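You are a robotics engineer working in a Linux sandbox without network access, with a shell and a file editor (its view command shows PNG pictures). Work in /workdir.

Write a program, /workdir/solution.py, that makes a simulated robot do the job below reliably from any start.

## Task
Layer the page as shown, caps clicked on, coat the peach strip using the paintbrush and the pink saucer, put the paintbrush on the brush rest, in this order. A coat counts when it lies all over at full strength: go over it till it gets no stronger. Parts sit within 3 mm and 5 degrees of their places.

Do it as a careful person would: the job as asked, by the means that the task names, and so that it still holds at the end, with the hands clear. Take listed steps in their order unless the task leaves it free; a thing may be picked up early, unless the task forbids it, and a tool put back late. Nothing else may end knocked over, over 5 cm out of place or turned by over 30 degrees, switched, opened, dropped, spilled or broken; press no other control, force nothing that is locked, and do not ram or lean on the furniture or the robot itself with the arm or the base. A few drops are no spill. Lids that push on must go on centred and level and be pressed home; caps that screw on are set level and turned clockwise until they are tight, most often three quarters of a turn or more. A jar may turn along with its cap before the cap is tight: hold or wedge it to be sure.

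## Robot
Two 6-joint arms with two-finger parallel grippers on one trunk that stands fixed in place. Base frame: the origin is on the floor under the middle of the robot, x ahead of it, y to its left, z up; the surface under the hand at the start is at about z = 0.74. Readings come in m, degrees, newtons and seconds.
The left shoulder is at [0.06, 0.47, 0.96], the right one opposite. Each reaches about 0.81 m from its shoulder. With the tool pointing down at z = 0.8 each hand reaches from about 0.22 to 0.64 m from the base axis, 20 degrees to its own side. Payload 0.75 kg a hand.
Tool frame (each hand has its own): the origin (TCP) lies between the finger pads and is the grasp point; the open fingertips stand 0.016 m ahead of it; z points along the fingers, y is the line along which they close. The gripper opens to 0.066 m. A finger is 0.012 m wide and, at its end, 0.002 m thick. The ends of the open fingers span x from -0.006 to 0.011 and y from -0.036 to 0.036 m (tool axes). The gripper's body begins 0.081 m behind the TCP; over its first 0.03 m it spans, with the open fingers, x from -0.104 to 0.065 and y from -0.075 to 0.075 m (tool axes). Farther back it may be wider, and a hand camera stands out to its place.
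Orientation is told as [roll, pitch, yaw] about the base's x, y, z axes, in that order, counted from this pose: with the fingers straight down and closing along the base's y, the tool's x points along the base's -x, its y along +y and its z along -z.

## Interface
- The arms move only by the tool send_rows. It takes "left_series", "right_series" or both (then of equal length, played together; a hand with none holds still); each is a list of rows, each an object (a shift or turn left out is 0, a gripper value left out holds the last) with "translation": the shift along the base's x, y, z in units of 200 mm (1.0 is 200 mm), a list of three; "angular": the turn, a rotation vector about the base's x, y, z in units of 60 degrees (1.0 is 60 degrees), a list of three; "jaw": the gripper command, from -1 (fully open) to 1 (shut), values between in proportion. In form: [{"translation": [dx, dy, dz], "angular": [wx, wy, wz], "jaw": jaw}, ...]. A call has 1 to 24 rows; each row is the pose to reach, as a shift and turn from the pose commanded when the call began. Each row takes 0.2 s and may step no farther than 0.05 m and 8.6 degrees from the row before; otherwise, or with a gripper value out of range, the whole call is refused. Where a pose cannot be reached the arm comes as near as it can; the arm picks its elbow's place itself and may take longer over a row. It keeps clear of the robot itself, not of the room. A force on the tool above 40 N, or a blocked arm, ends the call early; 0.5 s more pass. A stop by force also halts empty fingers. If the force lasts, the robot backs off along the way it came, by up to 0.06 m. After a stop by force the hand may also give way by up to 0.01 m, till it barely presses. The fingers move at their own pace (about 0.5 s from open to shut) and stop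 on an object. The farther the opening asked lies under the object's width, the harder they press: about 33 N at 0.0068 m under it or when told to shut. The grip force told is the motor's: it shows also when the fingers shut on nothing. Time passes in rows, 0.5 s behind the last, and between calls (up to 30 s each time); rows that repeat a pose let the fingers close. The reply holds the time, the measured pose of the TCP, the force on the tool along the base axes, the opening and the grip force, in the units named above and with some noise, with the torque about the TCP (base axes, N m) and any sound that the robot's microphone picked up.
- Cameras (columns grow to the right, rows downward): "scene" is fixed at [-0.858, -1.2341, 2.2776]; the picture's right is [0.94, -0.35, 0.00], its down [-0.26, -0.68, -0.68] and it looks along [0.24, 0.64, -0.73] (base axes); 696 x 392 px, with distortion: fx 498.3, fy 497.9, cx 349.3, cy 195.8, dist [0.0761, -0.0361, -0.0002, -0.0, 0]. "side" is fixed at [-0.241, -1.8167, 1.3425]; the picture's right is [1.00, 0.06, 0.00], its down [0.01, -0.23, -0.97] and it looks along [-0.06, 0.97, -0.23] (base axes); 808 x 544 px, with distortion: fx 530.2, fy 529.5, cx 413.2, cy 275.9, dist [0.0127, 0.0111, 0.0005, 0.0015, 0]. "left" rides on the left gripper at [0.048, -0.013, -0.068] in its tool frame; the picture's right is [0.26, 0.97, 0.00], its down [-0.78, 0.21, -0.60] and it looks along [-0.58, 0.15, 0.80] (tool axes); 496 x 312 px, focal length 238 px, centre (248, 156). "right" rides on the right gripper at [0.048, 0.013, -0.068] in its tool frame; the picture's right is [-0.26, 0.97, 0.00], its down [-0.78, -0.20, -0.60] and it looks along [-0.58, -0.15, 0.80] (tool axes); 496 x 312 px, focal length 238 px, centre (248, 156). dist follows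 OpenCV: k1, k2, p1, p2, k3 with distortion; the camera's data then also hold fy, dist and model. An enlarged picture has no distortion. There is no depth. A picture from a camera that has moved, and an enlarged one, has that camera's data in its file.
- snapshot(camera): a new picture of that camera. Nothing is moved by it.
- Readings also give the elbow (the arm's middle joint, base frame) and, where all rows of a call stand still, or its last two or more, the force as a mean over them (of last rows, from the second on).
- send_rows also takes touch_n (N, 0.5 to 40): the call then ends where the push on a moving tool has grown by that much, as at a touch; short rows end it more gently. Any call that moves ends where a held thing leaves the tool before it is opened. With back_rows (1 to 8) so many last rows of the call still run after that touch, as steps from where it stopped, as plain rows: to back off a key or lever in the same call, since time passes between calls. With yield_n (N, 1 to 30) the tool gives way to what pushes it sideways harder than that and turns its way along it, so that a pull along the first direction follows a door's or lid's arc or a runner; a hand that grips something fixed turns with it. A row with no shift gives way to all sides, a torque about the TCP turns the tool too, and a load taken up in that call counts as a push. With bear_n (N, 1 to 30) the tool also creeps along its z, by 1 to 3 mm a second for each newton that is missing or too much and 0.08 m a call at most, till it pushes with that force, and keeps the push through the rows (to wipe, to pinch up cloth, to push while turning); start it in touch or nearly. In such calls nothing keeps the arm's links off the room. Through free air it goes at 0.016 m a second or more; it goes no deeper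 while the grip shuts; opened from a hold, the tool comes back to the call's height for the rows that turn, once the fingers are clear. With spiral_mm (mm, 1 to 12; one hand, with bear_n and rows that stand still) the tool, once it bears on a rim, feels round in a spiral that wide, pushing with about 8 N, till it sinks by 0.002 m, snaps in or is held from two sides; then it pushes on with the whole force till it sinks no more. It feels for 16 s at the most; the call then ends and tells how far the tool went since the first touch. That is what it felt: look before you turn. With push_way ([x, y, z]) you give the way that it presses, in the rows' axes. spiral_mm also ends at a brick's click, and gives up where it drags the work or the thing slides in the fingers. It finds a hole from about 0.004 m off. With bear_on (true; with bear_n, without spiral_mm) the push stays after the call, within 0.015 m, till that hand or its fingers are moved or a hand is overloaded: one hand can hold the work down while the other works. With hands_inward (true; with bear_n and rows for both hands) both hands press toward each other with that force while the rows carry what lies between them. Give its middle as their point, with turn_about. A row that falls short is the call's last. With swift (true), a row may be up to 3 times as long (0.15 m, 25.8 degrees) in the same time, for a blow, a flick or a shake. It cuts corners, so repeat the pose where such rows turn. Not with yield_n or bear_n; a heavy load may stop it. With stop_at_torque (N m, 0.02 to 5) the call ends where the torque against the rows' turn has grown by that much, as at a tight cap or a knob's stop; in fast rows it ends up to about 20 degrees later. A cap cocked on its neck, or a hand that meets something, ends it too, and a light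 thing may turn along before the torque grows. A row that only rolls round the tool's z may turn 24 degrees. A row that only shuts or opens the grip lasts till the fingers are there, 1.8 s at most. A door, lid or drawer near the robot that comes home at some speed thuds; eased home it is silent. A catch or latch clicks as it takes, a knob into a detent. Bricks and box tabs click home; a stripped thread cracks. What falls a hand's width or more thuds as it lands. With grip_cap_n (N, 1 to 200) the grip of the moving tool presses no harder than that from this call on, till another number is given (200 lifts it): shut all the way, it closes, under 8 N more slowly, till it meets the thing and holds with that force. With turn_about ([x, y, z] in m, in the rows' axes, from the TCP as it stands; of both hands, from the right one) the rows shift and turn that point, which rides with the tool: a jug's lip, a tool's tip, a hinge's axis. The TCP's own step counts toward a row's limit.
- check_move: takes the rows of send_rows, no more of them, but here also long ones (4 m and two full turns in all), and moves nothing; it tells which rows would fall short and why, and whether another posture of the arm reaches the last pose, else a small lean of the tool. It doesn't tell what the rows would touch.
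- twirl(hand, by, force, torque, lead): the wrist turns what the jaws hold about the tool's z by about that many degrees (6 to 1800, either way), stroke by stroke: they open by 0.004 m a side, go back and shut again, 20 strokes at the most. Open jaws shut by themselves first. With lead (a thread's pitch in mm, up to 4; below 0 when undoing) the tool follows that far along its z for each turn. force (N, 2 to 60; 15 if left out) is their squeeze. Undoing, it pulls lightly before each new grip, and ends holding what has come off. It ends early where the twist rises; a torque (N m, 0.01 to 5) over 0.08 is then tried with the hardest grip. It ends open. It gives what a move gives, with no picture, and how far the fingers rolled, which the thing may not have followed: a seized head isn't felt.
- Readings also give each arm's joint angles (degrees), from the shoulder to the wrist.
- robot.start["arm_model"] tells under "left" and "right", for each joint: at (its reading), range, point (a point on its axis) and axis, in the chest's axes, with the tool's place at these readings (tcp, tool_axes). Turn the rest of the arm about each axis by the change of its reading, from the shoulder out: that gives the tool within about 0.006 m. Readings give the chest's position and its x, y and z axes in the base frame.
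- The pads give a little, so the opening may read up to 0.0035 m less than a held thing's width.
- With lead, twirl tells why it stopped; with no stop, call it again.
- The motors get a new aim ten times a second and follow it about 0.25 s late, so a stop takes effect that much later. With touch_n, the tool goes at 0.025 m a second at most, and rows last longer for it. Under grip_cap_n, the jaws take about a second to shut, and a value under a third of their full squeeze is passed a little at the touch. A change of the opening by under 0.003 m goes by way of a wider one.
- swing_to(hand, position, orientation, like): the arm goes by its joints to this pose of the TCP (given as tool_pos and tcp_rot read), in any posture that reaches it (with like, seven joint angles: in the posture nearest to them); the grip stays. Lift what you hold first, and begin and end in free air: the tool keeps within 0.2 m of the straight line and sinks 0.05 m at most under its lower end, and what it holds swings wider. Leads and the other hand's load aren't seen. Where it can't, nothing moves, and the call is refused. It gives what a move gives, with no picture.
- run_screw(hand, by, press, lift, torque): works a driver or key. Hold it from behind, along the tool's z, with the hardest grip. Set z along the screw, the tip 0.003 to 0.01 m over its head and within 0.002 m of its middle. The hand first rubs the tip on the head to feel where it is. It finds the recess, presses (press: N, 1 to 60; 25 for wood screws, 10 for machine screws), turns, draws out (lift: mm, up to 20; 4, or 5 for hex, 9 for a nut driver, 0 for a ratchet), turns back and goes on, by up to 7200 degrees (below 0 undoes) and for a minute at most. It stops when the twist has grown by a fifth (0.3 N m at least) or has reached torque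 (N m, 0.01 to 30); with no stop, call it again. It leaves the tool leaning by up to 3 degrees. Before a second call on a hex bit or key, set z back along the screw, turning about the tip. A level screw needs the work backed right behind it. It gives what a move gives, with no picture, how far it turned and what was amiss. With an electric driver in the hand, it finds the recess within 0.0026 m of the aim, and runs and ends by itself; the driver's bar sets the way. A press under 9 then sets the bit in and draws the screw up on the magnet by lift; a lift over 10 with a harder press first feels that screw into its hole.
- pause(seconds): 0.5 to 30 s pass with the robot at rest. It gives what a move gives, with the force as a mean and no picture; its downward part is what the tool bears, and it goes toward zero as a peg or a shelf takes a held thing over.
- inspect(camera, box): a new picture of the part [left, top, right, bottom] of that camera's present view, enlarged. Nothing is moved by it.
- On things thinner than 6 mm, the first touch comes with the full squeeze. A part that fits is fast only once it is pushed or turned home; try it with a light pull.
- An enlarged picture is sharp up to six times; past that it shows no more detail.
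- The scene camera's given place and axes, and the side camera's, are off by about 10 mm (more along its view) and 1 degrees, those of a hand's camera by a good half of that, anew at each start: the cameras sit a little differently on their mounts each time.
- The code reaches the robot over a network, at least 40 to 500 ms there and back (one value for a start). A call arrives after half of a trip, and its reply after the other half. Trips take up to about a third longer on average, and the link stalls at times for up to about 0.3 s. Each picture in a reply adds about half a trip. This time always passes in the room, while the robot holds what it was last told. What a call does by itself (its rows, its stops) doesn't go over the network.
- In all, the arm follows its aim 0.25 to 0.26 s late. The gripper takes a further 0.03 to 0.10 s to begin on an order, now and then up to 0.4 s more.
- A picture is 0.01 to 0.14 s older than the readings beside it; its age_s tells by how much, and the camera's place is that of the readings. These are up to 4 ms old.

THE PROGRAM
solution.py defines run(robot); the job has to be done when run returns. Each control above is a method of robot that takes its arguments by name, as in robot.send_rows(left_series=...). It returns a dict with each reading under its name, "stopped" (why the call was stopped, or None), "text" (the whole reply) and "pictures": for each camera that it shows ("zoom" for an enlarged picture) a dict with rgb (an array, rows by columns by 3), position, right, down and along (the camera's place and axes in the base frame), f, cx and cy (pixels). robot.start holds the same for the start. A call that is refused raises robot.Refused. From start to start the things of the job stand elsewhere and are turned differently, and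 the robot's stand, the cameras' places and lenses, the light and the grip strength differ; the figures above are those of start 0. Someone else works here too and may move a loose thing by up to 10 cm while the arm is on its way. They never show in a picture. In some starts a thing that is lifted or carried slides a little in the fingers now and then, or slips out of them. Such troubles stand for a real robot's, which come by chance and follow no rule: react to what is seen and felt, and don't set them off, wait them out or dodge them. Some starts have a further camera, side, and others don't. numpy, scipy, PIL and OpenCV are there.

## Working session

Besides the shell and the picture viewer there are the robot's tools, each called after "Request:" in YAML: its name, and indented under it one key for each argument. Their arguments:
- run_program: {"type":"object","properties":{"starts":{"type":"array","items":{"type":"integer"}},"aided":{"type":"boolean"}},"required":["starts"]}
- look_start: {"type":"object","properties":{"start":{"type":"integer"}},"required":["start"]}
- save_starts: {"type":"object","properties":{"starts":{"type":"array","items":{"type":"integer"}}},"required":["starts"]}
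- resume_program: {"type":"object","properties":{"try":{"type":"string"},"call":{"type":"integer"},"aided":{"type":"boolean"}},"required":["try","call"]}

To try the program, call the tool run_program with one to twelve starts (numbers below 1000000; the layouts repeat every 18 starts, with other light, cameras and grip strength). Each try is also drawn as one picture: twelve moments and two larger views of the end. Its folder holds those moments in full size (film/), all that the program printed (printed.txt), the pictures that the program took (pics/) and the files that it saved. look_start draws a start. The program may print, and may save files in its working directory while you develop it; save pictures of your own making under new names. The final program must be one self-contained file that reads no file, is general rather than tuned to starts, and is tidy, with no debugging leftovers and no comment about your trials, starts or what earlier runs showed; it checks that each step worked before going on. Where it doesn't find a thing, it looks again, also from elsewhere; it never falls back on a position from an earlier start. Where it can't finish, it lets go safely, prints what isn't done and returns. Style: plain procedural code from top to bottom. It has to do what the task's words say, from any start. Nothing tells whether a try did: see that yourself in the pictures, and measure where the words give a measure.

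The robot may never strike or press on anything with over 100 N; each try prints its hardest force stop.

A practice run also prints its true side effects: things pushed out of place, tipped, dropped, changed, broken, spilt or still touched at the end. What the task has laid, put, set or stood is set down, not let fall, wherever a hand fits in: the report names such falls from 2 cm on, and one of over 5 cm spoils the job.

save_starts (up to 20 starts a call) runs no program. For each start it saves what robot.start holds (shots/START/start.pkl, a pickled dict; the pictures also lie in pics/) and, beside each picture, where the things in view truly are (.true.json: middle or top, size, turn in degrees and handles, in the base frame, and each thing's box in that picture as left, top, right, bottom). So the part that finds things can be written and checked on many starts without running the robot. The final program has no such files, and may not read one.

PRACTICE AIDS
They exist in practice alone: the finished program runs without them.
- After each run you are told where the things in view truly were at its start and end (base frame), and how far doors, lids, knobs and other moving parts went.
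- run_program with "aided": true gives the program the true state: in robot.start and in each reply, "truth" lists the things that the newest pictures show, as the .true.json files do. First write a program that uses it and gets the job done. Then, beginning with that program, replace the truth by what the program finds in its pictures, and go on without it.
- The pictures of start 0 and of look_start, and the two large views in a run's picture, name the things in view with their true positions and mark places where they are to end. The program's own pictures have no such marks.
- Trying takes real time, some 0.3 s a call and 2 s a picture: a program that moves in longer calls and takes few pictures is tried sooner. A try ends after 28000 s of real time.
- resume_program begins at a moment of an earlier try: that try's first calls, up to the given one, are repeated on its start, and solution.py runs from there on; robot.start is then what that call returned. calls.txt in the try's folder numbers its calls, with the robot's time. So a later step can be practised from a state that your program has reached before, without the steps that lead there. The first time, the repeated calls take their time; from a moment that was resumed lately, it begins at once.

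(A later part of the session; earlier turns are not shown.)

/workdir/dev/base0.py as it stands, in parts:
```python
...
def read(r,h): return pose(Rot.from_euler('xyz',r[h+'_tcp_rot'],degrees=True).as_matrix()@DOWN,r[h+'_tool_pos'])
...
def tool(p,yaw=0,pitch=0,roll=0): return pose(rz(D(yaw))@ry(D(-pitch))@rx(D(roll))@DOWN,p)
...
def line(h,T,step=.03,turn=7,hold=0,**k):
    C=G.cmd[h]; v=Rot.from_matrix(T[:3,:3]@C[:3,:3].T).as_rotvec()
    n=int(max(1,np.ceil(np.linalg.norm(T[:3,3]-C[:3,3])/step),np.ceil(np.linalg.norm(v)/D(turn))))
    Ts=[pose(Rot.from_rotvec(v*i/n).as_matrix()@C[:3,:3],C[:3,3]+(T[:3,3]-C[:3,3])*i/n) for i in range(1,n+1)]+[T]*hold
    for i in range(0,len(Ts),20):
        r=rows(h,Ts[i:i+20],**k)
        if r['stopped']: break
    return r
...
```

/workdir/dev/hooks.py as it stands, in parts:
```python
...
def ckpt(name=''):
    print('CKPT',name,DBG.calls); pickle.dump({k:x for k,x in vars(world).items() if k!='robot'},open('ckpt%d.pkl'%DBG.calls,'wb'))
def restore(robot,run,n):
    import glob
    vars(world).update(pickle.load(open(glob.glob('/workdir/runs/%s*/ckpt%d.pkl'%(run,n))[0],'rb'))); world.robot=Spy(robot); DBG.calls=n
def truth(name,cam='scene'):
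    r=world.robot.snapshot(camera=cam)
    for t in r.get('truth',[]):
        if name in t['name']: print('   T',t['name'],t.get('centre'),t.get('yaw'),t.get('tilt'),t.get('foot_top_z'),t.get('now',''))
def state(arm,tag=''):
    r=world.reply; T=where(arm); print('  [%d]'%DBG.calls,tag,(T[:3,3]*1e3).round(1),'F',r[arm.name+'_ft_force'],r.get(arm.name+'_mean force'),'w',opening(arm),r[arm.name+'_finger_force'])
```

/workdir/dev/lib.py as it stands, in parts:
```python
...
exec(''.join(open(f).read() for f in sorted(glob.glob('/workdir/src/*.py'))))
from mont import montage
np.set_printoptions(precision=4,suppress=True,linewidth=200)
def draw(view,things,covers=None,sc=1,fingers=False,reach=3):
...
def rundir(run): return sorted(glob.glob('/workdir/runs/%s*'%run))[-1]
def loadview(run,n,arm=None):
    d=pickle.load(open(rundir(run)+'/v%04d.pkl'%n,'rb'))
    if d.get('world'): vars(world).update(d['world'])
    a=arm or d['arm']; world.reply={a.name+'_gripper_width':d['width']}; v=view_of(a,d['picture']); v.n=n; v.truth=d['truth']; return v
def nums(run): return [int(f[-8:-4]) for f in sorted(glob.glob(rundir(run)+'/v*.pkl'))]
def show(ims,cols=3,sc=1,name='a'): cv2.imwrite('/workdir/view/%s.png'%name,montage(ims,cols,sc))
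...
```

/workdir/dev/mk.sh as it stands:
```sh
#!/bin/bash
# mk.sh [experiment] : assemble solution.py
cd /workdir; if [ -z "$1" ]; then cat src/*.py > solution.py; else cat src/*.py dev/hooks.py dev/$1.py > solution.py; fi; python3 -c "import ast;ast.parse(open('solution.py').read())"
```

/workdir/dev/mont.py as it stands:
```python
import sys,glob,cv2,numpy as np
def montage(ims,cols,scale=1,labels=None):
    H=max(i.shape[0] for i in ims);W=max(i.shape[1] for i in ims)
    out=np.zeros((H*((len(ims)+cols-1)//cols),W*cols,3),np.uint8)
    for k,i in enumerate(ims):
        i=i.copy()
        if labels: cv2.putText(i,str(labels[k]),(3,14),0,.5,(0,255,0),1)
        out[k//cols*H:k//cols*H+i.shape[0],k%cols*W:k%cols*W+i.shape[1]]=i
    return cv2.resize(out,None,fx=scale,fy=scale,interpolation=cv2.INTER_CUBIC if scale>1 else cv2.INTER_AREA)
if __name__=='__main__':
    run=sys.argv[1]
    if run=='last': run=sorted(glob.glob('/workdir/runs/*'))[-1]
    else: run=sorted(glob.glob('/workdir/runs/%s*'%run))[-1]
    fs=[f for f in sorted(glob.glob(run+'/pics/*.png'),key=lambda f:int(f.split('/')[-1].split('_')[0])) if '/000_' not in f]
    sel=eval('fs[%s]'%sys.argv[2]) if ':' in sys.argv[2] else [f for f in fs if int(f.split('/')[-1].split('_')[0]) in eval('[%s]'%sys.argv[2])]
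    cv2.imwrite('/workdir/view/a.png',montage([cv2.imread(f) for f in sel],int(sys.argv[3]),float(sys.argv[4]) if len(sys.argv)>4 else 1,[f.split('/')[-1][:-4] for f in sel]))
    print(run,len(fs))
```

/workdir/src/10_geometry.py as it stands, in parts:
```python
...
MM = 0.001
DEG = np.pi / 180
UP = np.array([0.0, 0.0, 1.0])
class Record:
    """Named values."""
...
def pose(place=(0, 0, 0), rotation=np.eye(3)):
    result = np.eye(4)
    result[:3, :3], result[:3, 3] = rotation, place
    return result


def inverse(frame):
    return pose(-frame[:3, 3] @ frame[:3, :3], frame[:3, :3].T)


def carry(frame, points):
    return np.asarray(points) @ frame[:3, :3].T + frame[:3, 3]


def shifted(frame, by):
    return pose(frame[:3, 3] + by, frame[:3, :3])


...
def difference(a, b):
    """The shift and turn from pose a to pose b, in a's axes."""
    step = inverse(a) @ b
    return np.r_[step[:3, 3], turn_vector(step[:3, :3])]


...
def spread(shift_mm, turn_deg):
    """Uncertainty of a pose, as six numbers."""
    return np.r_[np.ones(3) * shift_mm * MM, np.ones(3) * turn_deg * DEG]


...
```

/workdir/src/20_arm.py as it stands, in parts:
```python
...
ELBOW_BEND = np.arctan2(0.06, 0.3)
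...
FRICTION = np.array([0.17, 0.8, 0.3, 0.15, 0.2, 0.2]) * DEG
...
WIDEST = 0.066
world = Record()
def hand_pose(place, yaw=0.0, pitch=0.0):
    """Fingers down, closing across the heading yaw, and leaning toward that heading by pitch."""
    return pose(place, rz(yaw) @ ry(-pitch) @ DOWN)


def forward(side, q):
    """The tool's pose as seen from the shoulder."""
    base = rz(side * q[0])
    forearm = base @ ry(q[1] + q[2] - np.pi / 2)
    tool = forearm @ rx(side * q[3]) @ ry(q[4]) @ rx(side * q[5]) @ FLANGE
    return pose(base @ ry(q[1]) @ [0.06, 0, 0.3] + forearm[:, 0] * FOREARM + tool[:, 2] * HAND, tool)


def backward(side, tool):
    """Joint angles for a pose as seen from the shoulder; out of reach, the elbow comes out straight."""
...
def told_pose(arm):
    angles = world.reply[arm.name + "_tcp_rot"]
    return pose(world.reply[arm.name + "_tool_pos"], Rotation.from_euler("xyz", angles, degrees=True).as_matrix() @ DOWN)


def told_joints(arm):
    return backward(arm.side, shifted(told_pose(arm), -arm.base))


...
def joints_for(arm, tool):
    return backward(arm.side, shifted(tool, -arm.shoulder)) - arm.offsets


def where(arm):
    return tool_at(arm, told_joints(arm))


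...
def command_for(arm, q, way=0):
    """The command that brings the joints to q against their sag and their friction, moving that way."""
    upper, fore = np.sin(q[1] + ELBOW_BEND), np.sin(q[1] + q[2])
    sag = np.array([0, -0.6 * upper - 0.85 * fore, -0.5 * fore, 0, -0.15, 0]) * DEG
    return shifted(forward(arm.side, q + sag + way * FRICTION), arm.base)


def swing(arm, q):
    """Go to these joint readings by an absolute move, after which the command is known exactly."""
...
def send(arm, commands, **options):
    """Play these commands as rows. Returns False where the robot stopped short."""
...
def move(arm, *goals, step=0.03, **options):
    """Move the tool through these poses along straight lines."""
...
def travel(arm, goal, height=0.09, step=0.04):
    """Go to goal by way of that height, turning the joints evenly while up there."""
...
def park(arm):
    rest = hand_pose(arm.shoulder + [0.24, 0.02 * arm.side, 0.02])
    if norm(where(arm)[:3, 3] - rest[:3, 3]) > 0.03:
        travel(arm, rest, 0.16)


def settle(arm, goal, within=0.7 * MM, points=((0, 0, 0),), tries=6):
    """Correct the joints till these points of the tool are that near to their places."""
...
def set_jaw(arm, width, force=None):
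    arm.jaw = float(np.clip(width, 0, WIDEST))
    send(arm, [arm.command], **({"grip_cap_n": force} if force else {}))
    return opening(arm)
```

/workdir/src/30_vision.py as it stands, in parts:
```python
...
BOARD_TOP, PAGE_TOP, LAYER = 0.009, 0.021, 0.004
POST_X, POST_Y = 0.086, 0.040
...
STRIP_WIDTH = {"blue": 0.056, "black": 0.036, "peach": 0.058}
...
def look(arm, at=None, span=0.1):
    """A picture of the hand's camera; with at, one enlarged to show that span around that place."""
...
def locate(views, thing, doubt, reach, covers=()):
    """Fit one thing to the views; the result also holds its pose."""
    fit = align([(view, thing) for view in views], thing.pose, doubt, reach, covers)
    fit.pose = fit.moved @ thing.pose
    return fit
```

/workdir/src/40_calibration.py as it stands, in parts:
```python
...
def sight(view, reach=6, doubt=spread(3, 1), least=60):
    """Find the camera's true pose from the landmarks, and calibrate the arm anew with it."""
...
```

Request:
run_program:
  starts: [0]
  aided: true

```text
start 0: the program crashed; ended at 10 s after 6 calls; force stops 0; side effects: none; picture: runs/011_start0/film.png
truly, at the start (base frame, m): blue strip middle [0.44, 0.275, 0.763], turned -90.0 degrees; blue strip middle [0.44, -0.1, 0.763], turned -90.0 degrees; black strip middle [0.44, 0.355, 0.763], turned -90.0 degrees; black strip middle [0.44, 0.425, 0.763], turned -90.0 degrees; peach strip middle [0.44, 0.188, 0.763], turned -90.0 degrees; post cap middle [0.461, -0.264, 0.755], turned 53.0 degrees; post cap middle [0.576, -0.062, 0.755], turned -141.0 degrees; post cap middle [0.283, 0.088, 0.747], turned 86.0 degrees; post cap middle [0.49, -0.226, 0.755], turned -106.0 degrees; post cap middle [0.407, -0.405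, 0.746], turned 103.0 degrees; paintbrush middle [0.514, -0.193, 0.769], turned 171.0 degrees; pink saucer middle [0.496, -0.38, 0.753], turned 12.0 degrees; brush rest top [0.415, -0.185, 0.765], turned 90.0 degrees; paintbrush bristles middle [0.41, -0.177, 0.773], turned to 0.1 degrees (shut -45.0, open 45.0); journal with brass posts middle [0.44, 0.05, 0.765], turned -90.0 degrees; brown work board middle [0.44, 0.05, 0.755], turned -90.0 degrees
truly, at the end (base frame, m): blue strip middle [0.44, 0.275, 0.763], turned -90.0 degrees; blue strip middle [0.44, -0.1, 0.763], turned -90.0 degrees; black strip middle [0.44, 0.355, 0.763], turned -90.0 degrees; black strip middle [0.44, 0.425, 0.763], turned -90.0 degrees; peach strip middle [0.44, 0.188, 0.763], turned -90.0 degrees; post cap middle [0.461, -0.264, 0.755], turned 53.0 degrees; post cap middle [0.283, 0.088, 0.747], turned 86.0 degrees; post cap middle [0.49, -0.226, 0.755], turned -106.0 degrees; post cap middle [0.407, -0.405, 0.746], turned 103.0 degrees; paintbrush middle [0.514, -0.193, 0.769], turned 171.0 degrees; pink saucer middle [0.496, -0.38, 0.753], turned 12.0 degrees; brush rest top [0.415, -0.185, 0.765], turned 90.0 degrees; paintbrush bristles middle [0.41, -0.177, 0.773], turned to 0.1 degrees (shut -45.0, open 45.0); journal with brass posts middle [0.44, 0.05, 0.765], turned -90.0 degrees; brown work board middle [0.44, 0.05, 0.755], turned -90.0 degrees; leaflet middle [0.751, 0.047, 0.873], turned -83.0 degrees
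truly, parts that move: paintbrush bristles turns from -45 (shut) to 45 (open) degrees: 0.1 at the start, 0.1 to 0.1 on the way, 0.1 at the end
Traceback (most recent call last):
  File "solution.py", line 661, in run
    park(L); calibrate_arm(R); showcal(R); park(R); calibrate_arm(L); showcal(L); ckpt()
             ~~~~~~~~~~~~~^^^
  File "solution.py", line 604, in calibrate_arm
    views.append(look(arm))
                 ~~~~^^^^^
  File "solution.py", line 366, in look
    return view_of(arm, next(iter(reply["pictures"].values())))
  File "solution.py", line 638, in view_of
    pickle.dump(dict(picture=picture,arm=arm,width=v.width,world=w,truth=DBG.truth),open('v%04d.pkl'%DBG.calls,'wb'))
    ~~~~~~~~~~~^^^^^^^^^^^^^^^^^^^^^^^^^^^^^^^^^^^^^^^^^^^^^^^^^^^^^^^^^^^^^^^^^^^^^^^^^^^^^^^^^^^^^^^^^^^^^^^^^^^^^^
_pickle.PicklingError: Can't pickle <class '<run_path>.Record'>: import of module '<run_path>' failed
```

```bash
cd /workdir/dev && python3 - <<'E'
fix="import sys,types\n_m=types.ModuleType('rec'); _m.Record=Record; Record.__module__='rec'; sys.modules['rec']=_m\n"
s=open('hooks.py').read(); s=s.replace("np.set_printoptions",fix+"np.set_printoptions",1); open('hooks.py','w').write(s)
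s=open('lib.py').read(); s=s.replace("from mont",fix+"from mont",1); open('lib.py','w').write(s)
E
./mk.sh x1
```

```text
(no output)
```

Request:
run_program:
  starts: [0]
  aided: true

```text
start 0: the program ran to its end; ended at 100 s after 67 calls; force stops 0; side effects: none; picture: runs/012_start0/film.png
truly, at the start (base frame, m): blue strip middle [0.44, 0.275, 0.763], turned -90.0 degrees; blue strip middle [0.44, -0.1, 0.763], turned -90.0 degrees; black strip middle [0.44, 0.355, 0.763], turned -90.0 degrees; black strip middle [0.44, 0.425, 0.763], turned -90.0 degrees; peach strip middle [0.44, 0.188, 0.763], turned -90.0 degrees; post cap middle [0.461, -0.264, 0.755], turned 53.0 degrees; post cap middle [0.576, -0.062, 0.755], turned -141.0 degrees; post cap middle [0.283, 0.088, 0.747], turned 86.0 degrees; post cap middle [0.49, -0.226, 0.755], turned -106.0 degrees; post cap middle [0.407, -0.405, 0.746], turned 103.0 degrees; paintbrush middle [0.514, -0.193, 0.769], turned 171.0 degrees; pink saucer middle [0.496, -0.38, 0.753], turned 12.0 degrees; brush rest top [0.415, -0.185, 0.765], turned 90.0 degrees; paintbrush bristles middle [0.41, -0.177, 0.773], turned to 0.1 degrees (shut -45.0, open 45.0); journal with brass posts middle [0.44, 0.05, 0.765], turned -90.0 degrees; brown work board middle [0.44, 0.05, 0.755], turned -90.0 degrees
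truly, at the end (base frame, m): blue strip middle [0.44, 0.09, 0.763], turned -90.0 degrees; blue strip middle [0.44, -0.1, 0.763], turned -90.0 degrees; black strip middle [0.44, 0.355, 0.763], turned -90.0 degrees; black strip middle [0.44, 0.425, 0.763], turned -90.0 degrees; peach strip middle [0.44, 0.188, 0.763], turned -90.0 degrees; post cap middle [0.461, -0.264, 0.755], turned 53.0 degrees; post cap middle [0.49, -0.226, 0.755], turned -106.0 degrees; post cap middle [0.407, -0.405, 0.746], turned 103.0 degrees; paintbrush middle [0.514, -0.193, 0.769], turned 171.0 degrees; pink saucer middle [0.496, -0.38, 0.753], turned 12.0 degrees; brush rest top [0.415, -0.185, 0.765], turned 90.0 degrees; journal with brass posts middle [0.44, 0.05, 0.765], turned -90.0 degrees; brown work board middle [0.44, 0.05, 0.755], turned -90.0 degrees; paintbrush bristles middle [0.41, -0.177, 0.773], turned to 0.1 degrees (shut -45.0, open 45.0); leaflet middle [0.751, 0.047, 0.873], turned -83.0 degrees; cream work board middle [0.72, 0.05, 0.563], turned -90.0 degrees
truly, parts that move: paintbrush bristles turns from -45 (shut) to 45 (open) degrees: 0.1 at the start, 0.1 to 0.1 on the way, 0.1 at the end
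 -1.1  0.4] [-0.17 -0.06 -0.01]
  [14] sight right True [-0.3  0.1  0.1] [0.03 0.2  0.11] left [-0.4 -0.1  0.1] [-0.01  0.1   0.07]
  [16] sight right True [-0.  -1.2  0.1] [-0.06  0.08  0.08] left [-0.  -0.6  0.1] [-0.1   0.01 -0.04]
  [18] sight right True [-1.1 -0.4  0.1] [0.1  0.03 0.03] left [-0.1  0.2  0.2] [0.07 0.   0.  ]
  [20] sight right False [0. 0. 0.] [0. 0. 0.] left [0. 0. 0.] [0. 0. 0.]
  [20] sight right False [0. 0. 0.] [0. 0. 0.] left [0. 0. 0.] [0. 0. 0.]
  [22] sight right True [0.3 0.3 0.1] [ 0.04 -0.01  0.01] left [0.2 0.2 0. ] [ 0.04 -0.02  0.  ]
right off [-0.33 -0.01 -0.12  1.02  1.93  2.81] sh [-0.3739 -0.5217  0.2198] mount [ 0.2  1.3 -8.8] [ 0.41  0.75 -0.62]
  [30] sight left True [ -1.8 -27.6 -13.2] [-4.06 -0.43  1.62] left [ 0.  -0.1 -0. ] [-0.02 -0.   -0.  ]
  [32] sight left True [-1.7  3.4  0.3] [-0.    0.12 -0.12] left [-0.6 -0.3 -0. ] [-0.05  0.09 -0.04]
  [34] sight left True [0.7 1.2 1.1] [ 0.02  0.05 -0.04] left [ 0.1 -0.1  0.4] [-0.03 -0.02 -0.08]
  [36] sight left True [-0.6 -0.2 -0.3] [-0.21  0.23  0.06] left [-0.3 -0.2 -0.1] [-0.04  0.09  0.  ]
  [38] sight left True [-1.5 -0.6 -0.9] [-0.21  0.07  0.09] left [-0.6 -1.1 -0.7] [-0.21  0.07  0.06]
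  [40] sight left True [-0.4 -0.7  0.4] [-0.17  0.38  0.11] left [-0.7 -0.6 -0.1] [-0.11  0.23  0.04]
  [42] sight left True [ 0.  -0.3  0.5] [-0.06 -0.04 -0.1 ] left [ 0.1 -0.2  0.3] [-0.05 -0.01 -0.06]
left off [ 0.97  0.36 -0.03 -3.67 -0.94 -0.24] sh [-0.3837  0.4168  0.2207] mount [2.4 2.1 9.2] [-0.59 -0.31 -0.13]
CKPT  42
  [44] sight left True [-0.   0.4 -0.3] [-0.1   0.08 -0.06] left [-0.1  0.  -0.2] [-0.08  0.07 -0.05]
strip [-0.6088 -0.1464 -0.0133 -2.1551 -4.0536 -1.9776] 0.9645390070921985
0.00041609695819975345
  [47] at [-50.  224.9  36.4] F [0.0, 0.0, 0.6] None w 0.066 0.1
  [48] gripped [-48.3 223.9  36.7] F [0.7, 0.5, 0.1] [0.06, -0.43, 0.19] w 0.0555 9.1
  [50] lifted [-50.5 224.9  75.3] F [-1.0, 1.3, -0.7] None w 0.0555 9.0
  [52] sight left True [ 0.9 -1.1 -0.8] [-0.23 -0.21  0.04] left [ 1.  -1.2 -0.8] [-0.22 -0.2   0.04]
held [ -2.0665   0.639   -1.2522 -14.6662   4.2785  10.0016] 0.9726027397260274
0.000668604947723617
CKPT  59
  [60] down [-49.1  39.5  48.8] F [-0.2, 0.8, 0.2] None w 0.0555 9.3
  [61] down [-48.5  39.5  42.6] F [0.5, -0.8, -0.4] None w 0.0555 9.7
  [62] down [-48.3  39.6  41.7] F [-0.7, 0.7, -0.4] None w 0.0555 9.0
   T blue strip [0.44, 0.09, 0.763] -90.0 0 [0.761, 0.765] 
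   T blue strip [0.44, -0.1, 0.763] -90.0 0 [0.761, 0.765]
```

```bash
cd /workdir/dev && cat > x2.py <<'E'
def strip(arm,s,seat,pitch=10):
    G=hand_pose([-.05,0,.016-.001],0,pitch*DEG); set_jaw(arm,min(WIDEST,STRIP_WIDTH[s.kind]+.014))
    travel(arm,shifted(s.pose@G,.03*UP))
    move(arm,s.pose@G,step=.01); print(settle(arm,s.pose@G,1*MM)); state(arm,'at')
    set_jaw(arm,0,10); state(arm,'gripped')
    travel(arm,shifted(seat@G,(.047-seat[2,3])*UP),.075,.03); v=look(arm)
    world.strips.remove(s); s.pose=v.tool@inverse(G); sight(v)
    f=locate([v],s,spread(3,3),9); print('held',difference(s.pose,f.pose)*1e3,f.share); G=inverse(f.pose)@v.tool
    holes=carry(inverse(G),[[-POST_X,0,0],[POST_X,0,0]])
    top=.041 if seat[1,3]==0 else .037
    print(settle(arm,shifted(seat@G,(top+.003-seat[2,3])*UP),points=holes))
    move(arm,shifted(seat@G,.003*UP),step=.004); state(arm,'down')
    set_jaw(arm,min(WIDEST,STRIP_WIDTH[s.kind]+.010)); move(arm,shifted(seat@G,.05*UP)); s.pose=seat; world.strips.append(s)
def run(robot):
    restore(robot,'012',42); L,R=world.left,world.right; S=list(world.strips)
    strip(L,S[1],pose([0,POST_Y,PAGE_TOP])); park(L)
    strip(R,S[0],pose([0,-POST_Y,PAGE_TOP])); park(R)
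    strip(L,S[2],pose([0,-POST_Y,PAGE_TOP+.004]))
    strip(L,S[3],pose([0,POST_Y,PAGE_TOP+.004]))
    strip(L,S[4],pose([0,0,PAGE_TOP+.008]))
    truth('strip')
    for x,y,yaw,p in ((-.1,0,0,10),(-.09,.04,-40,20),(.07,0,-30,20),(.07,.04,-60,20)):
        travel(L,hand_pose([x,y,.075],yaw*DEG,p*DEG)); look(L); look(L,[np.sign(x)*POST_X,y,.035],.04)
    park(L); ckpt()
E
./mk.sh x2
```

```text
(no output)
```

Request:
resume_program:
  try: "012_start0"
  call: 42
  aided: true

```text
start 0: the program ran to its end; ended at 239 s after 101 calls; force stops 0; side effects: none; picture: runs/013_start0/film.png
truly, at the start (base frame, m): blue strip middle [0.44, 0.275, 0.763], turned -90.0 degrees; blue strip middle [0.44, -0.1, 0.763], turned -90.0 degrees; black strip middle [0.44, 0.355, 0.763], turned -90.0 degrees; black strip middle [0.44, 0.425, 0.763], turned -90.0 degrees; peach strip middle [0.44, 0.188, 0.763], turned -90.0 degrees; post cap middle [0.461, -0.264, 0.755], turned 53.0 degrees; post cap middle [0.576, -0.062, 0.755], turned -141.0 degrees; post cap middle [0.283, 0.088, 0.747], turned 86.0 degrees; post cap middle [0.49, -0.226, 0.755], turned -106.0 degrees; post cap middle [0.407, -0.405, 0.746], turned 103.0 degrees; paintbrush middle [0.514, -0.193, 0.769], turned 171.0 degrees; pink saucer middle [0.496, -0.38, 0.753], turned 12.0 degrees; brush rest top [0.415, -0.185, 0.765], turned 90.0 degrees; paintbrush bristles middle [0.41, -0.177, 0.773], turned to 0.1 degrees (shut -45.0, open 45.0); journal with brass posts middle [0.44, 0.05, 0.765], turned -90.0 degrees; brown work board middle [0.44, 0.05, 0.755], turned -90.0 degrees
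truly, at the end (base frame, m): blue strip middle [0.441, 0.091, 0.763], turned -90.0 degrees; blue strip middle [0.441, 0.011, 0.763], turned -90.0 degrees; black strip middle [0.448, -0.013, 0.767], turned -89.0 degrees; black strip middle [0.44, 0.091, 0.767], turned -90.0 degrees; peach strip middle [0.44, 0.051, 0.769], turned -90.0 degrees; post cap middle [0.461, -0.264, 0.755], turned 53.0 degrees; post cap middle [0.576, -0.062, 0.755], turned -141.0 degrees; post cap middle [0.569, -0.196, 0.755], turned -89.0 degrees; post cap middle [0.49, -0.226, 0.755], turned -106.0 degrees; post cap middle [0.407, -0.405, 0.746], turned 103.0 degrees; paintbrush middle [0.514, -0.193, 0.769], turned 171.0 degrees; pink saucer middle [0.496, -0.38, 0.753], turned 12.0 degrees; brush rest top [0.415, -0.185, 0.765], turned 90.0 degrees; paintbrush bristles middle [0.41, -0.177, 0.773], turned to 0.1 degrees (shut -45.0, open 45.0)
truly, parts that move: paintbrush bristles turns from -45 (shut) to 45 (open) degrees: 0.1 at the start, 0.1 to 0.1 on the way, 0.1 at the end
ne w 0.066 0.1
  [51] gripped [-49.9 225.7  36. ] F [1.1, 0.0, 0.1] [-0.08, 0.08, -0.15] w 0.0555 9.1
  [53] sight left True [-0.9 -1.2 -1.1] [-0.3   0.41 -0.25] left [-0.6 -1.2 -0.8] [-0.25  0.37 -0.25]
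held [ -0.6845  -1.051   -0.3867  -4.2625  -3.0329 -18.6637] 0.9722222222222222
0.003738893025406231
  [60] down [-49.4  38.6  40.2] F [1.0, -0.7, 0.2] None w 0.0555 8.7
0.0005976984113368806
  [67] at [ -50.3 -149.6   36.3] F [-0.7, -0.3, -0.9] None w 0.066 0.1
  [68] gripped [ -50.2 -149.4   36.5] F [-0.7, 0.1, -0.4] [-0.46, -0.58, 0.11] w 0.0555 9.5
  [70] sight right True [ 0.2  0.3 -3.3] [ 0.2  -0.41  0.05] left [ 0.1 -0.4 -2.9] [ 0.13 -0.45  0.02]
held [  0.8276  -0.3556  -0.4227 -26.6186  -6.3798 -10.2903] 0.9328358208955224
0.0004954495120295012
  [73] down [-49.5 -39.8  41.3] F [-0.5, -1.0, -1.0] None w 0.0555 9.1
0.0009984009569867281
  [82] at [-49.5 304.1  36.1] F [0.5, 0.5, -0.6] None w 0.051 0.0
  [83] gripped [-49.5 304.1  36.2] F [-0.3, 1.3, 0.0] [-0.29, 0.02, -0.47] w 0.0355 8.0
  [85] sight left True [-0.4  0.4 -0.9] [ 0.21 -0.07 -0.03] left [ 0.   0.4 -0.3] [ 0.17 -0.06 -0.02]
held [-5.7753 -2.6988  2.6745 21.3999 15.8419  1.7279] 0.8527131782945736
0.0021156041276147223
  [92] down [-42.8 -40.5  51.3] F [-2.7, 3.4, 7.7] None w 0.0355 8.0
0.0009831537537596901
  [101] at [-49.6 374.5  35.3] F [-0.2, 0.4, -1.0] None w 0.0505 0.0
  [102] gripped [-49.3 375.2  35.2] F [-0.4, 1.1, -0.1] [-0.07, -0.06, -0.36] w 0.0355 8.1
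  [104] sight left True [ 1.2 -0.5 -0.4] [-0.11 -0.3   0.21] left [ 0.7 -0.6 -0.6] [-0.11 -0.26  0.19]
held [-0.541  -0.0656 -0.8088 -8.0501 -1.5657 -9.6584] 0.7111111111111111
0.0003476417795133934
  [110] down [-50.   39.8  43.4] F [-0.5, 1.4, 0.0] None w 0.0355 8.7
0.0006371233564525949
  [117] at [-50.4 138.4  36.2] F [-0.3, 0.3, -1.1] None w 0.066 0.1
  [118] gripped [-50.3 138.2  36.4] F [-0.5, 0.5, -0.1] [-0.28, 0.42, -0.22] w 0.0575 8.5
  [120] sight left True [-3.7 -0.1 -0.7] [0.28 1.01 1.11] left [-3.5 -0.2 -0.4] [0.23 1.01 1.1 ]
held [ -0.4448  -1.0283   0.0344  -4.4144  -4.7212 -16.3594] 0.8827586206896552
0.001670082961463936
  [127] down [-50.7   0.4  46.6] F [-1.0, 0.8, -0.8] None w 0.0575 9.0
   T blue strip [0.441, 0.091, 0.763] -90.0 0 [0.761, 0.765] 
   T blue strip [0.441, 0.011, 0.763] -90.0 0 [0.761, 0.765] 
   T black strip [0.448, -0.013, 0.767] -89.0 0 [0.765, 0.769] 
   T black strip [0.44, 0.091, 0.767] -90.0 0 [0.765, 0.769] 
   T peach strip [0.44, 0.051, 0.769] -90.0 5 [0.765, 0.774] 
CKPT  143
```

```bash
cd /workdir/dev && cat > t5.py <<'E'
from lib import *
ns=nums('013'); print(ns)
show([draw(loadview('013',n),[]) for n in ns[:5]+ns[6::2]])
E
python3 t5.py; cat > x3.py <<'E'
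def run(robot):
    restore(robot,'012',42); L,R=world.left,world.right; arm=L; rng=np.random.default_rng(0); out=[]
    _send=send
    def logged(cs):
        q0=told_joints(arm); _send(arm,cs); q1=told_joints(arm); j1=np.delete(world.reply['left_joint angles'],2)*DEG
        out.append((q0,[backward(arm.side,shifted(c,-arm.base)) for c in cs],q1,j1,world.reply['clock']))
    for T in (hand_pose([-.05,.04,.07],0,10*DEG),hand_pose([-.05,-.04,.07],0,10*DEG),hand_pose([.086,0,.07],-30*DEG,25*DEG)):
        travel(arm,T); qd=joints_for(arm,T)
        for i in range(30):
            q=told_joints(arm); act=rng.random(6)<.6; want=np.where(act,qd+rng.normal(0,.25*DEG,6),q); way=np.sign(want-q)
            logged([command_for(arm,want,way)]*3+[command_for(arm,want)])
            if i%5==0: logged([arm.command])
    pickle.dump(out,open('log.pkl','wb'))
E
./mk.sh x3
```

```text
[53, 70, 85, 104, 120, 132, 133, 135, 136, 138, 139, 141, 142]
```

View /workdir/view/a.png

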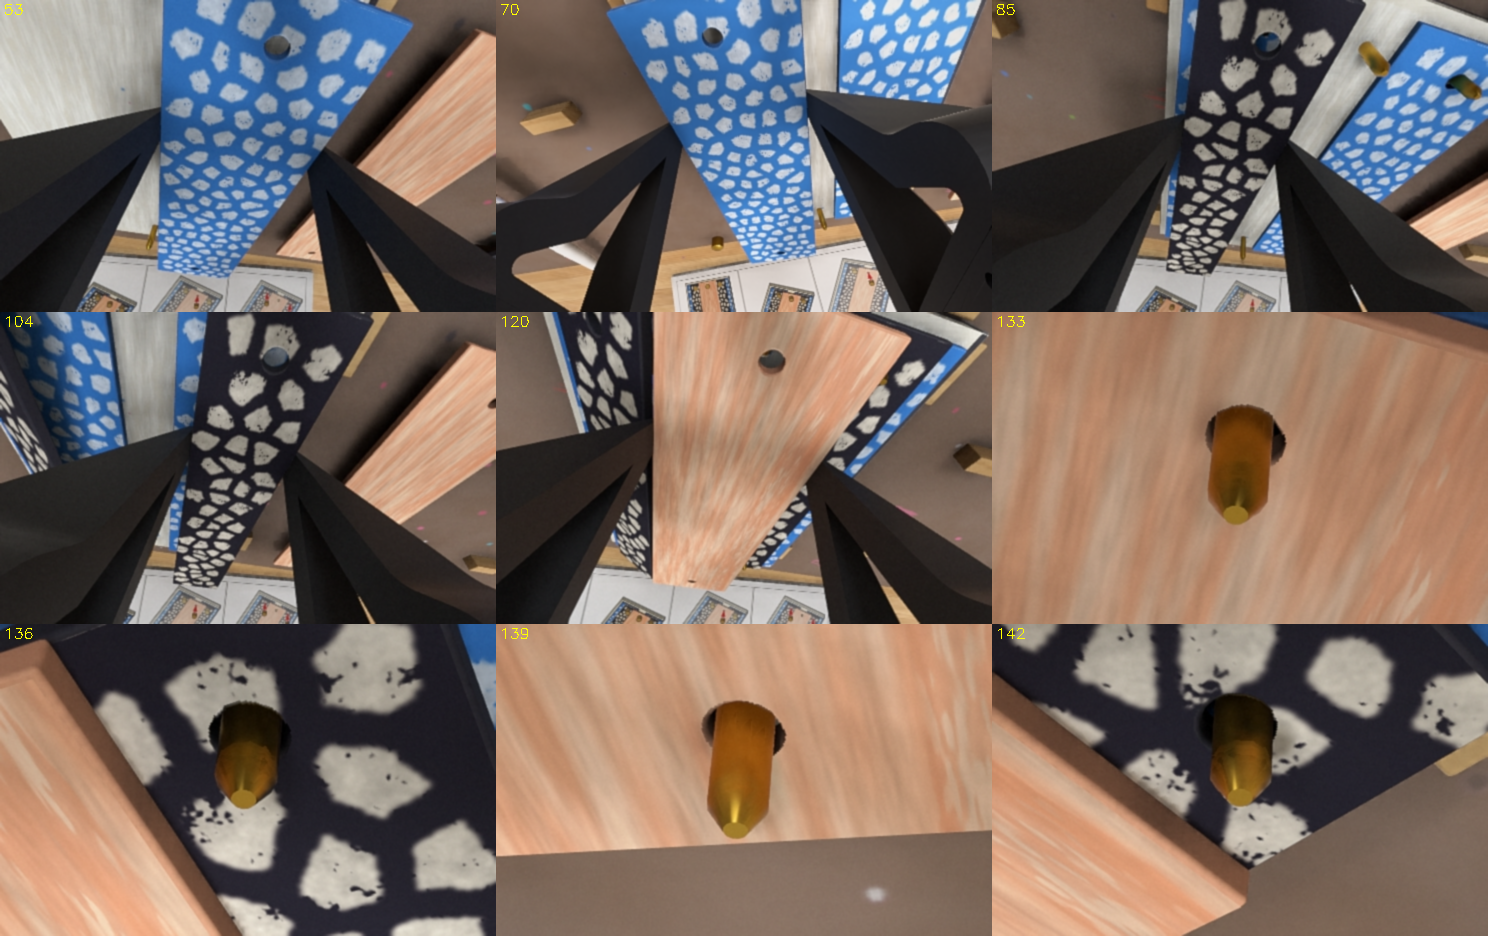

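Request:
resume_program:
  try: "012_start0"
  call: 42
  aided: true

```text
start 0: the program ran to its end; ended at 232 s after 111 calls; force stops 0; side effects: none; picture: runs/014_start0/film.png
truly, at the start (base frame, m): blue strip middle [0.44, 0.275, 0.763], turned -90.0 degrees; blue strip middle [0.44, -0.1, 0.763], turned -90.0 degrees; black strip middle [0.44, 0.355, 0.763], turned -90.0 degrees; black strip middle [0.44, 0.425, 0.763], turned -90.0 degrees; peach strip middle [0.44, 0.188, 0.763], turned -90.0 degrees; post cap middle [0.461, -0.264, 0.755], turned 53.0 degrees; post cap middle [0.576, -0.062, 0.755], turned -141.0 degrees; post cap middle [0.283, 0.088, 0.747], turned 86.0 degrees; post cap middle [0.49, -0.226, 0.755], turned -106.0 degrees; post cap middle [0.407, -0.405, 0.746], turned 103.0 degrees; paintbrush middle [0.514, -0.193, 0.769], turned 171.0 degrees; pink saucer middle [0.496, -0.38, 0.753], turned 12.0 degrees; brush rest top [0.415, -0.185, 0.765], turned 90.0 degrees; paintbrush bristles middle [0.41, -0.177, 0.773], turned to 0.1 degrees (shut -45.0, open 45.0); journal with brass posts middle [0.44, 0.05, 0.765], turned -90.0 degrees; brown work board middle [0.44, 0.05, 0.755], turned -90.0 degrees
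truly, at the end (base frame, m): blue strip middle [0.44, 0.275, 0.763], turned -90.0 degrees; blue strip middle [0.44, -0.1, 0.763], turned -90.0 degrees; black strip middle [0.44, 0.355, 0.763], turned -90.0 degrees; black strip middle [0.44, 0.425, 0.763], turned -90.0 degrees; peach strip middle [0.44, 0.188, 0.763], turned -90.0 degrees; post cap middle [0.461, -0.264, 0.755], turned 53.0 degrees; post cap middle [0.576, -0.062, 0.755], turned -141.0 degrees; post cap middle [0.283, 0.088, 0.747], turned 86.0 degrees; post cap middle [0.49, -0.226, 0.755], turned -106.0 degrees; post cap middle [0.407, -0.405, 0.746], turned 103.0 degrees; paintbrush middle [0.514, -0.193, 0.769], turned 171.0 degrees; pink saucer middle [0.496, -0.38, 0.753], turned 12.0 degrees; brush rest top [0.415, -0.185, 0.765], turned 90.0 degrees; journal with brass posts middle [0.44, 0.05, 0.765], turned -90.0 degrees; brown work board middle [0.44, 0.05, 0.755], turned -90.0 degrees; leaflet middle [0.751, 0.047, 0.873], turned -83.0 degrees
truly, parts that move: paintbrush bristles turns from -45 (shut) to 45 (open) degrees: 0.1 at the start, 0.1 to 0.1 on the way, 0.1 at the end
```

```bash
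cd /workdir/dev && cat plot.py | head -20; cat > t6.py <<'E'
from lib import *
out=pickle.load(open(rundir('014')+'/log.pkl','rb'))
def sag(q):
    u,f=np.sin(q[1]+ELBOW_BEND),np.sin(q[1]+q[2]); return np.array([0,-.6*u-.85*f,-.5*f,0,-.15,0])*DEG
im=np.full((2*300,3*500,3),255,np.uint8)
for j in range(6):
    o=np.array([j%3*500+250,j//3*300+150]); cv2.line(im,(o[0]-240,o[1]),(o[0]+240,o[1]),(200,200,200)); cv2.line(im,(o[0],o[1]-140),(o[0],o[1]+140),(200,200,200)); cv2.line(im,(o[0]-140,o[1]+140),(o[0]+140,o[1]-140),(200,200,200))
    for k,(q0,cs,q1,j1,t) in enumerate(out):
        want=cs[-1]-sag(q0); x=(want-q0)[j]/DEG; y=(q1-q0)[j]/DEG; col=[(255,0,0),(0,160,0),(0,0,255)][k//36]
        if len(cs)==1: cv2.drawMarker(im,tuple(np.int32(o+[x*150,-y*150])),col,0,6)
        else: cv2.circle(im,tuple(np.int32(o+[x*150,-y*150])),2,col,-1)
cv2.imwrite('../view/a.png',im)
d=np.array([q1-j1 for q0,cs,q1,j1,t in out])/DEG; print(d.mean(0),d.std(0))
print(np.array([q1-q0 for q0,cs,q1,j1,t in out if len(cs)==1]).std(0)/DEG)
E
python3 t6.py
```

```text
import numpy as np,cv2
def plot(series,xr,yr,title='',size=(250,200),lines=False):
    im=np.full((size[1],size[0],3),255,np.uint8); f=lambda x,y:(int((x-xr[0])/(xr[1]-xr[0])*size[0]),int((yr[1]-y)/(yr[1]-yr[0])*size[1]))
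    cv2.line(im,f(xr[0],0),f(xr[1],0),(180,)*3);cv2.line(im,f(0,yr[0]),f(0,yr[1]),(180,)*3);cv2.line(im,f(-9,-9),f(9,9),(220,)*3)
    for (x,y),c in zip(series,[(255,0,0),(0,0,255),(0,150,0),(0,150,255),(255,0,255),(0,0,0)]*9):
        for i,(a,b) in enumerate(zip(x,y)):
            cv2.circle(im,f(a,b),2,c,-1)
            if lines and i: cv2.line(im,f(x[i-1],y[i-1]),f(a,b),c)
    cv2.putText(im,title,(3,12),0,.4,(0,0,0)); cv2.rectangle(im,(0,0),(size[0]-1,size[1]-1),(0,0,0)); return im
[ 0.0094 -0.1099  0.1374 -0.0378 -0.0507  0.0721] [0.0326 0.0393 0.0622 0.0539 0.066  0.0578]
[0.0116 0.0274 0.0773 0.0641 0.1133 0.0441]
```

View /workdir/view/a.png

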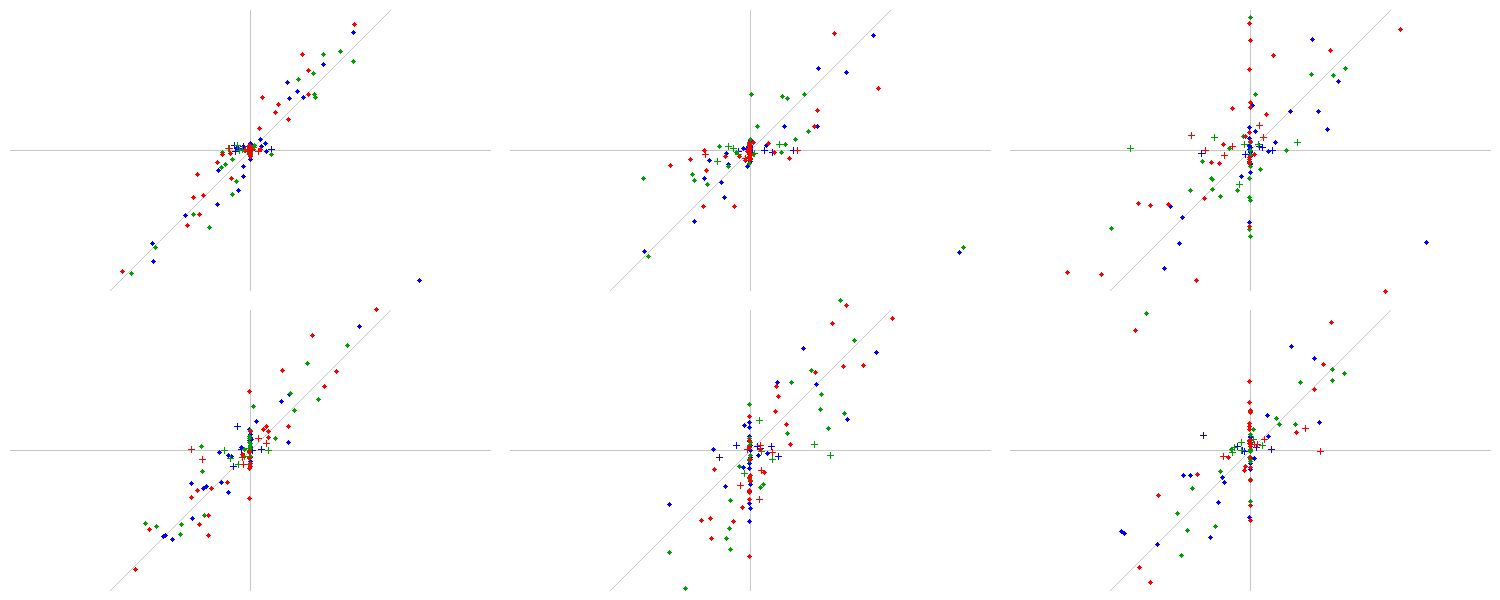

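```bash
cd /workdir/dev && cat > t6.py <<'E'
from lib import *
out=pickle.load(open(rundir('014')+'/log.pkl','rb'))
def sag(q):
    u,f=np.sin(q[1]+ELBOW_BEND),np.sin(q[1]+q[2]); return np.array([0,-.6*u-.85*f,-.5*f,0,-.15,0])*DEG
for p in range(3):
    X=[];Y=[]
    for q0,cs,q1,j1,t in out[p*36:p*36+36]:
        if len(cs)==1: continue
        want=cs[-1]-sag(q0); way=((cs[0]-cs[-1])/FRICTION).round(); X.append(np.r_[way,1]); Y.append((q1-want)/DEG)
    X=np.array(X);Y=np.array(Y); B=np.linalg.lstsq(X,Y,rcond=None)[0]; print((q0/DEG).round(0)); print(B.T.round(2)); print(Y.std(0).round(2),(Y-X@B).std(0).round(2))
for x,y in zip(X,Y): print(x[:6].astype(int),y.round(2))
E
python3 t6.py
```

```text
[51. 36. 85. -6. 53. 57.]
[[ 0.03  0.03  0.01 -0.01 -0.03 -0.02 -0.  ]
 [ 0.01 -0.06 -0.04 -0.03 -0.03  0.05 -0.02]
 [ 0.06  0.    0.02  0.02  0.09 -0.01 -0.05]
 [ 0.02 -0.06 -0.01 -0.02 -0.03  0.01  0.03]
 [-0.01  0.14  0.08 -0.01 -0.07 -0.03 -0.06]
 [-0.06  0.01  0.02  0.04 -0.    0.    0.03]]
[0.08 0.09 0.16 0.09 0.21 0.19] [0.08 0.07 0.14 0.08 0.19 0.18]
[56. 48. 62. -6. 65. 61.]
[[ 0.01  0.04 -0.02  0.01 -0.01  0.   -0.01]
 [ 0.01 -0.06  0.09  0.06  0.07  0.04  0.03]
 [-0.    0.02 -0.06 -0.03 -0.16 -0.01  0.01]
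 [ 0.05 -0.01  0.03 -0.01 -0.   -0.05  0.05]
 [-0.02  0.13  0.    0.14  0.15  0.05 -0.16]
 [-0.01  0.04 -0.05  0.05 -0.04  0.01 -0.02]]
[0.09 0.16 0.32 0.11 0.23 0.13] [0.09 0.13 0.29 0.1  0.19 0.12]
[42. 50. 63. -4. 44. 19.]
[[ 0.03 -0.    0.03 -0.01 -0.01  0.02  0.06]
 [ 0.   -0.12 -0.03 -0.01  0.06 -0.04 -0.04]
 [-0.12  0.03 -0.04  0.01 -0.09  0.18  0.16]
 [ 0.04  0.   -0.04  0.05  0.02  0.02 -0.02]
 [ 0.08  0.02  0.07  0.02  0.15 -0.13 -0.13]
 [-0.08 -0.    0.05 -0.05 -0.04  0.05  0.07]]
[0.1  0.18 0.31 0.16 0.23 0.21] [0.09 0.14 0.27 0.14 0.18 0.18]
[ 1  0 -1  0  1  0] [-0.06  0.01  0.17  0.39 -0.07 -0.47]
[ 1  0 -1 -1  0  0] [-0.02 -0.03 -0.02 -0.03 -0.17  0.02]
[ 0  1  0 -1 -1  0] [ 0.01 -0.45  0.73 -0.29 -0.33  0.15]
[ 0 -1  0  0  1  1] [ 0.01 -0.06  0.54 -0.12 -0.07  0.15]
[ 1  1 -1  1 -1  0] [-0.07 -0.28  0.4   0.09 -0.19  0.06]
[-1  0 -1  1  0  0] [ 0.01 -0.    0.3  -0.05  0.02 -0.05]
[-1  0  0 -1  1 -1] [-0.1  -0.01  0.31  0.07 -0.25 -0.05]
[ 1  1 -1  0  1  0] [ 0.27  0.22 -0.51 -0.09  0.08  0.32]
[ 1 -1  0 -1  0  0] [ 0.29  0.43 -0.51 -0.16  0.22  0.14]
[-1  0  1  1 -1 -1] [ 0.04  0.02 -0.2  -0.1   0.11  0.31]
[ 0 -1  0  1  0 -1] [-0.02  0.3  -0.09  0.05  0.06 -0.1 ]
[0 0 1 0 1 0] [-0.03 -0.06  0.12  0.12  0.25 -0.2 ]
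[ 0  0 -1 -1  0  0] [ 0.01  0.02  0.18  0.02 -0.28  0.07]
[ 1  0 -1 -1 -1 -1] [ 0.08 -0.02  0.21 -0.07 -0.37 -0.08]
[ 0 -1  0  1  0  0] [ 0.   -0.27  0.84 -0.04 -0.71  0.05]
[ 0  1 -1  1  1  1] [ 0.03  0.03  0.39  0.05 -0.07 -0.03]
[-1  1  0  0  1  0] [ 0.11 -0.19  0.28 -0.32 -0.23  0.46]
[-1 -1  0  0  0  0] [ 0.15  0.34 -0.09 -0.05 -0.27  0.25]
[ 1  0 -1  0  1 -1] [ 0.08  0.05 -0.44 -0.02  0.29 -0.05]
[1 0 1 1 0 1] [ 0.12 -0.06  0.13  0.35 -0.18 -0.19]
[0 0 1 0 0 0] [ 0.02  0.01 -0.06 -0.11 -0.07  0.18]
[ 0 -1 -1  0  0  0] [-0.01  0.12  0.4  -0.06 -0.33  0.04]
[-1 -1 -1 -1  0 -1] [ 0.06  0.15  0.16 -0.   -0.21  0.09]
[-1  1  1  1  1  1] [ 0.19 -0.18  0.48 -0.07 -0.19  0.3 ]
[-1  1  0 -1  1 -1] [-0.09 -0.08  0.05  0.08  0.16 -0.22]
[ 1  1 -1  1 -1  0] [ 0.14 -0.32  0.12  0.32 -0.15 -0.37]
[-1  0 -1 -1  1  1] [-0.07  0.03  0.11  0.15 -0.07  0.08]
[ 0 -1  0  1  1  0] [-0.04  0.01 -0.06 -0.    0.09 -0.12]
[-1 -1  0  0 -1  0] [ 0.14 -0.04  0.12 -0.01 -0.33  0.27]
[ 1 -1  0 -1  1 -1] [ 0.15  0.03 -0.05 -0.16  0.32  0.19]
```

```bash
cd /workdir/dev && cat > x3.py <<'E'
def run(robot):
    restore(robot,'012',42); L,R=world.left,world.right; arm=L; rng=np.random.default_rng(0); out={}
    T=hand_pose([-.05,-.04,.07],0,10*DEG); travel(arm,T); C=arm.command.copy(); print(world.reply['text'])
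    def test(name,f,n=10):
        P=[told_pose(arm)]
        for i in range(n): f(i); P.append(told_pose(arm))
        d=np.array([difference(a,b) for a,b in zip(P,P[1:])])*np.r_[[1e3]*3,[1/DEG]*3]; e=np.array([difference(T0,b) for b in P[1:]])*np.r_[[1e3]*3,[1/DEG]*3]
        print(name,'step rms',np.sqrt((d**2).mean(0)).round(2),'sd',e.std(0).round(2),'mean',e.mean(0).round(2))
    T0=shifted(forward(arm.side,joints_for(arm,T)),arm.base)
    def pause(i): world.reply=world.robot.pause(seconds=.5)
    test('pause',pause,6)
    test('still1',lambda i:send(arm,[C]),6)
    test('still6',lambda i:send(arm,[C]*6),6)
    test('tiny1',lambda i:send(arm,[shifted(C,UP*.00005*(i%2*2-1))]))
    test('tiny4',lambda i:send(arm,[shifted(C,UP*.00005*(i%2*2-1))]*4))
    test('half1',lambda i:send(arm,[shifted(C,UP*.0005*(i%2*2-1))]))
    test('back2',lambda i:send(arm,[shifted(C,UP*.002),C]))
    q=joints_for(arm,T)
    def sw(i): swing(arm,q)
    test('swing',sw)
    def down(i,k=4): send(arm,[shifted(C,UP*.02)]*3+[shifted(C,UP*.02*t) for t in np.linspace(1,0,k+1)[1:]])
    test('down4',down)
    test('down16',lambda i:down(i,16))
    def sw2(i): swing(arm,joints_for(arm,shifted(T,UP*.02))); swing(arm,q)
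    test('swingdown',sw2)
E
./mk.sh x3
```

```text
(no output)
```

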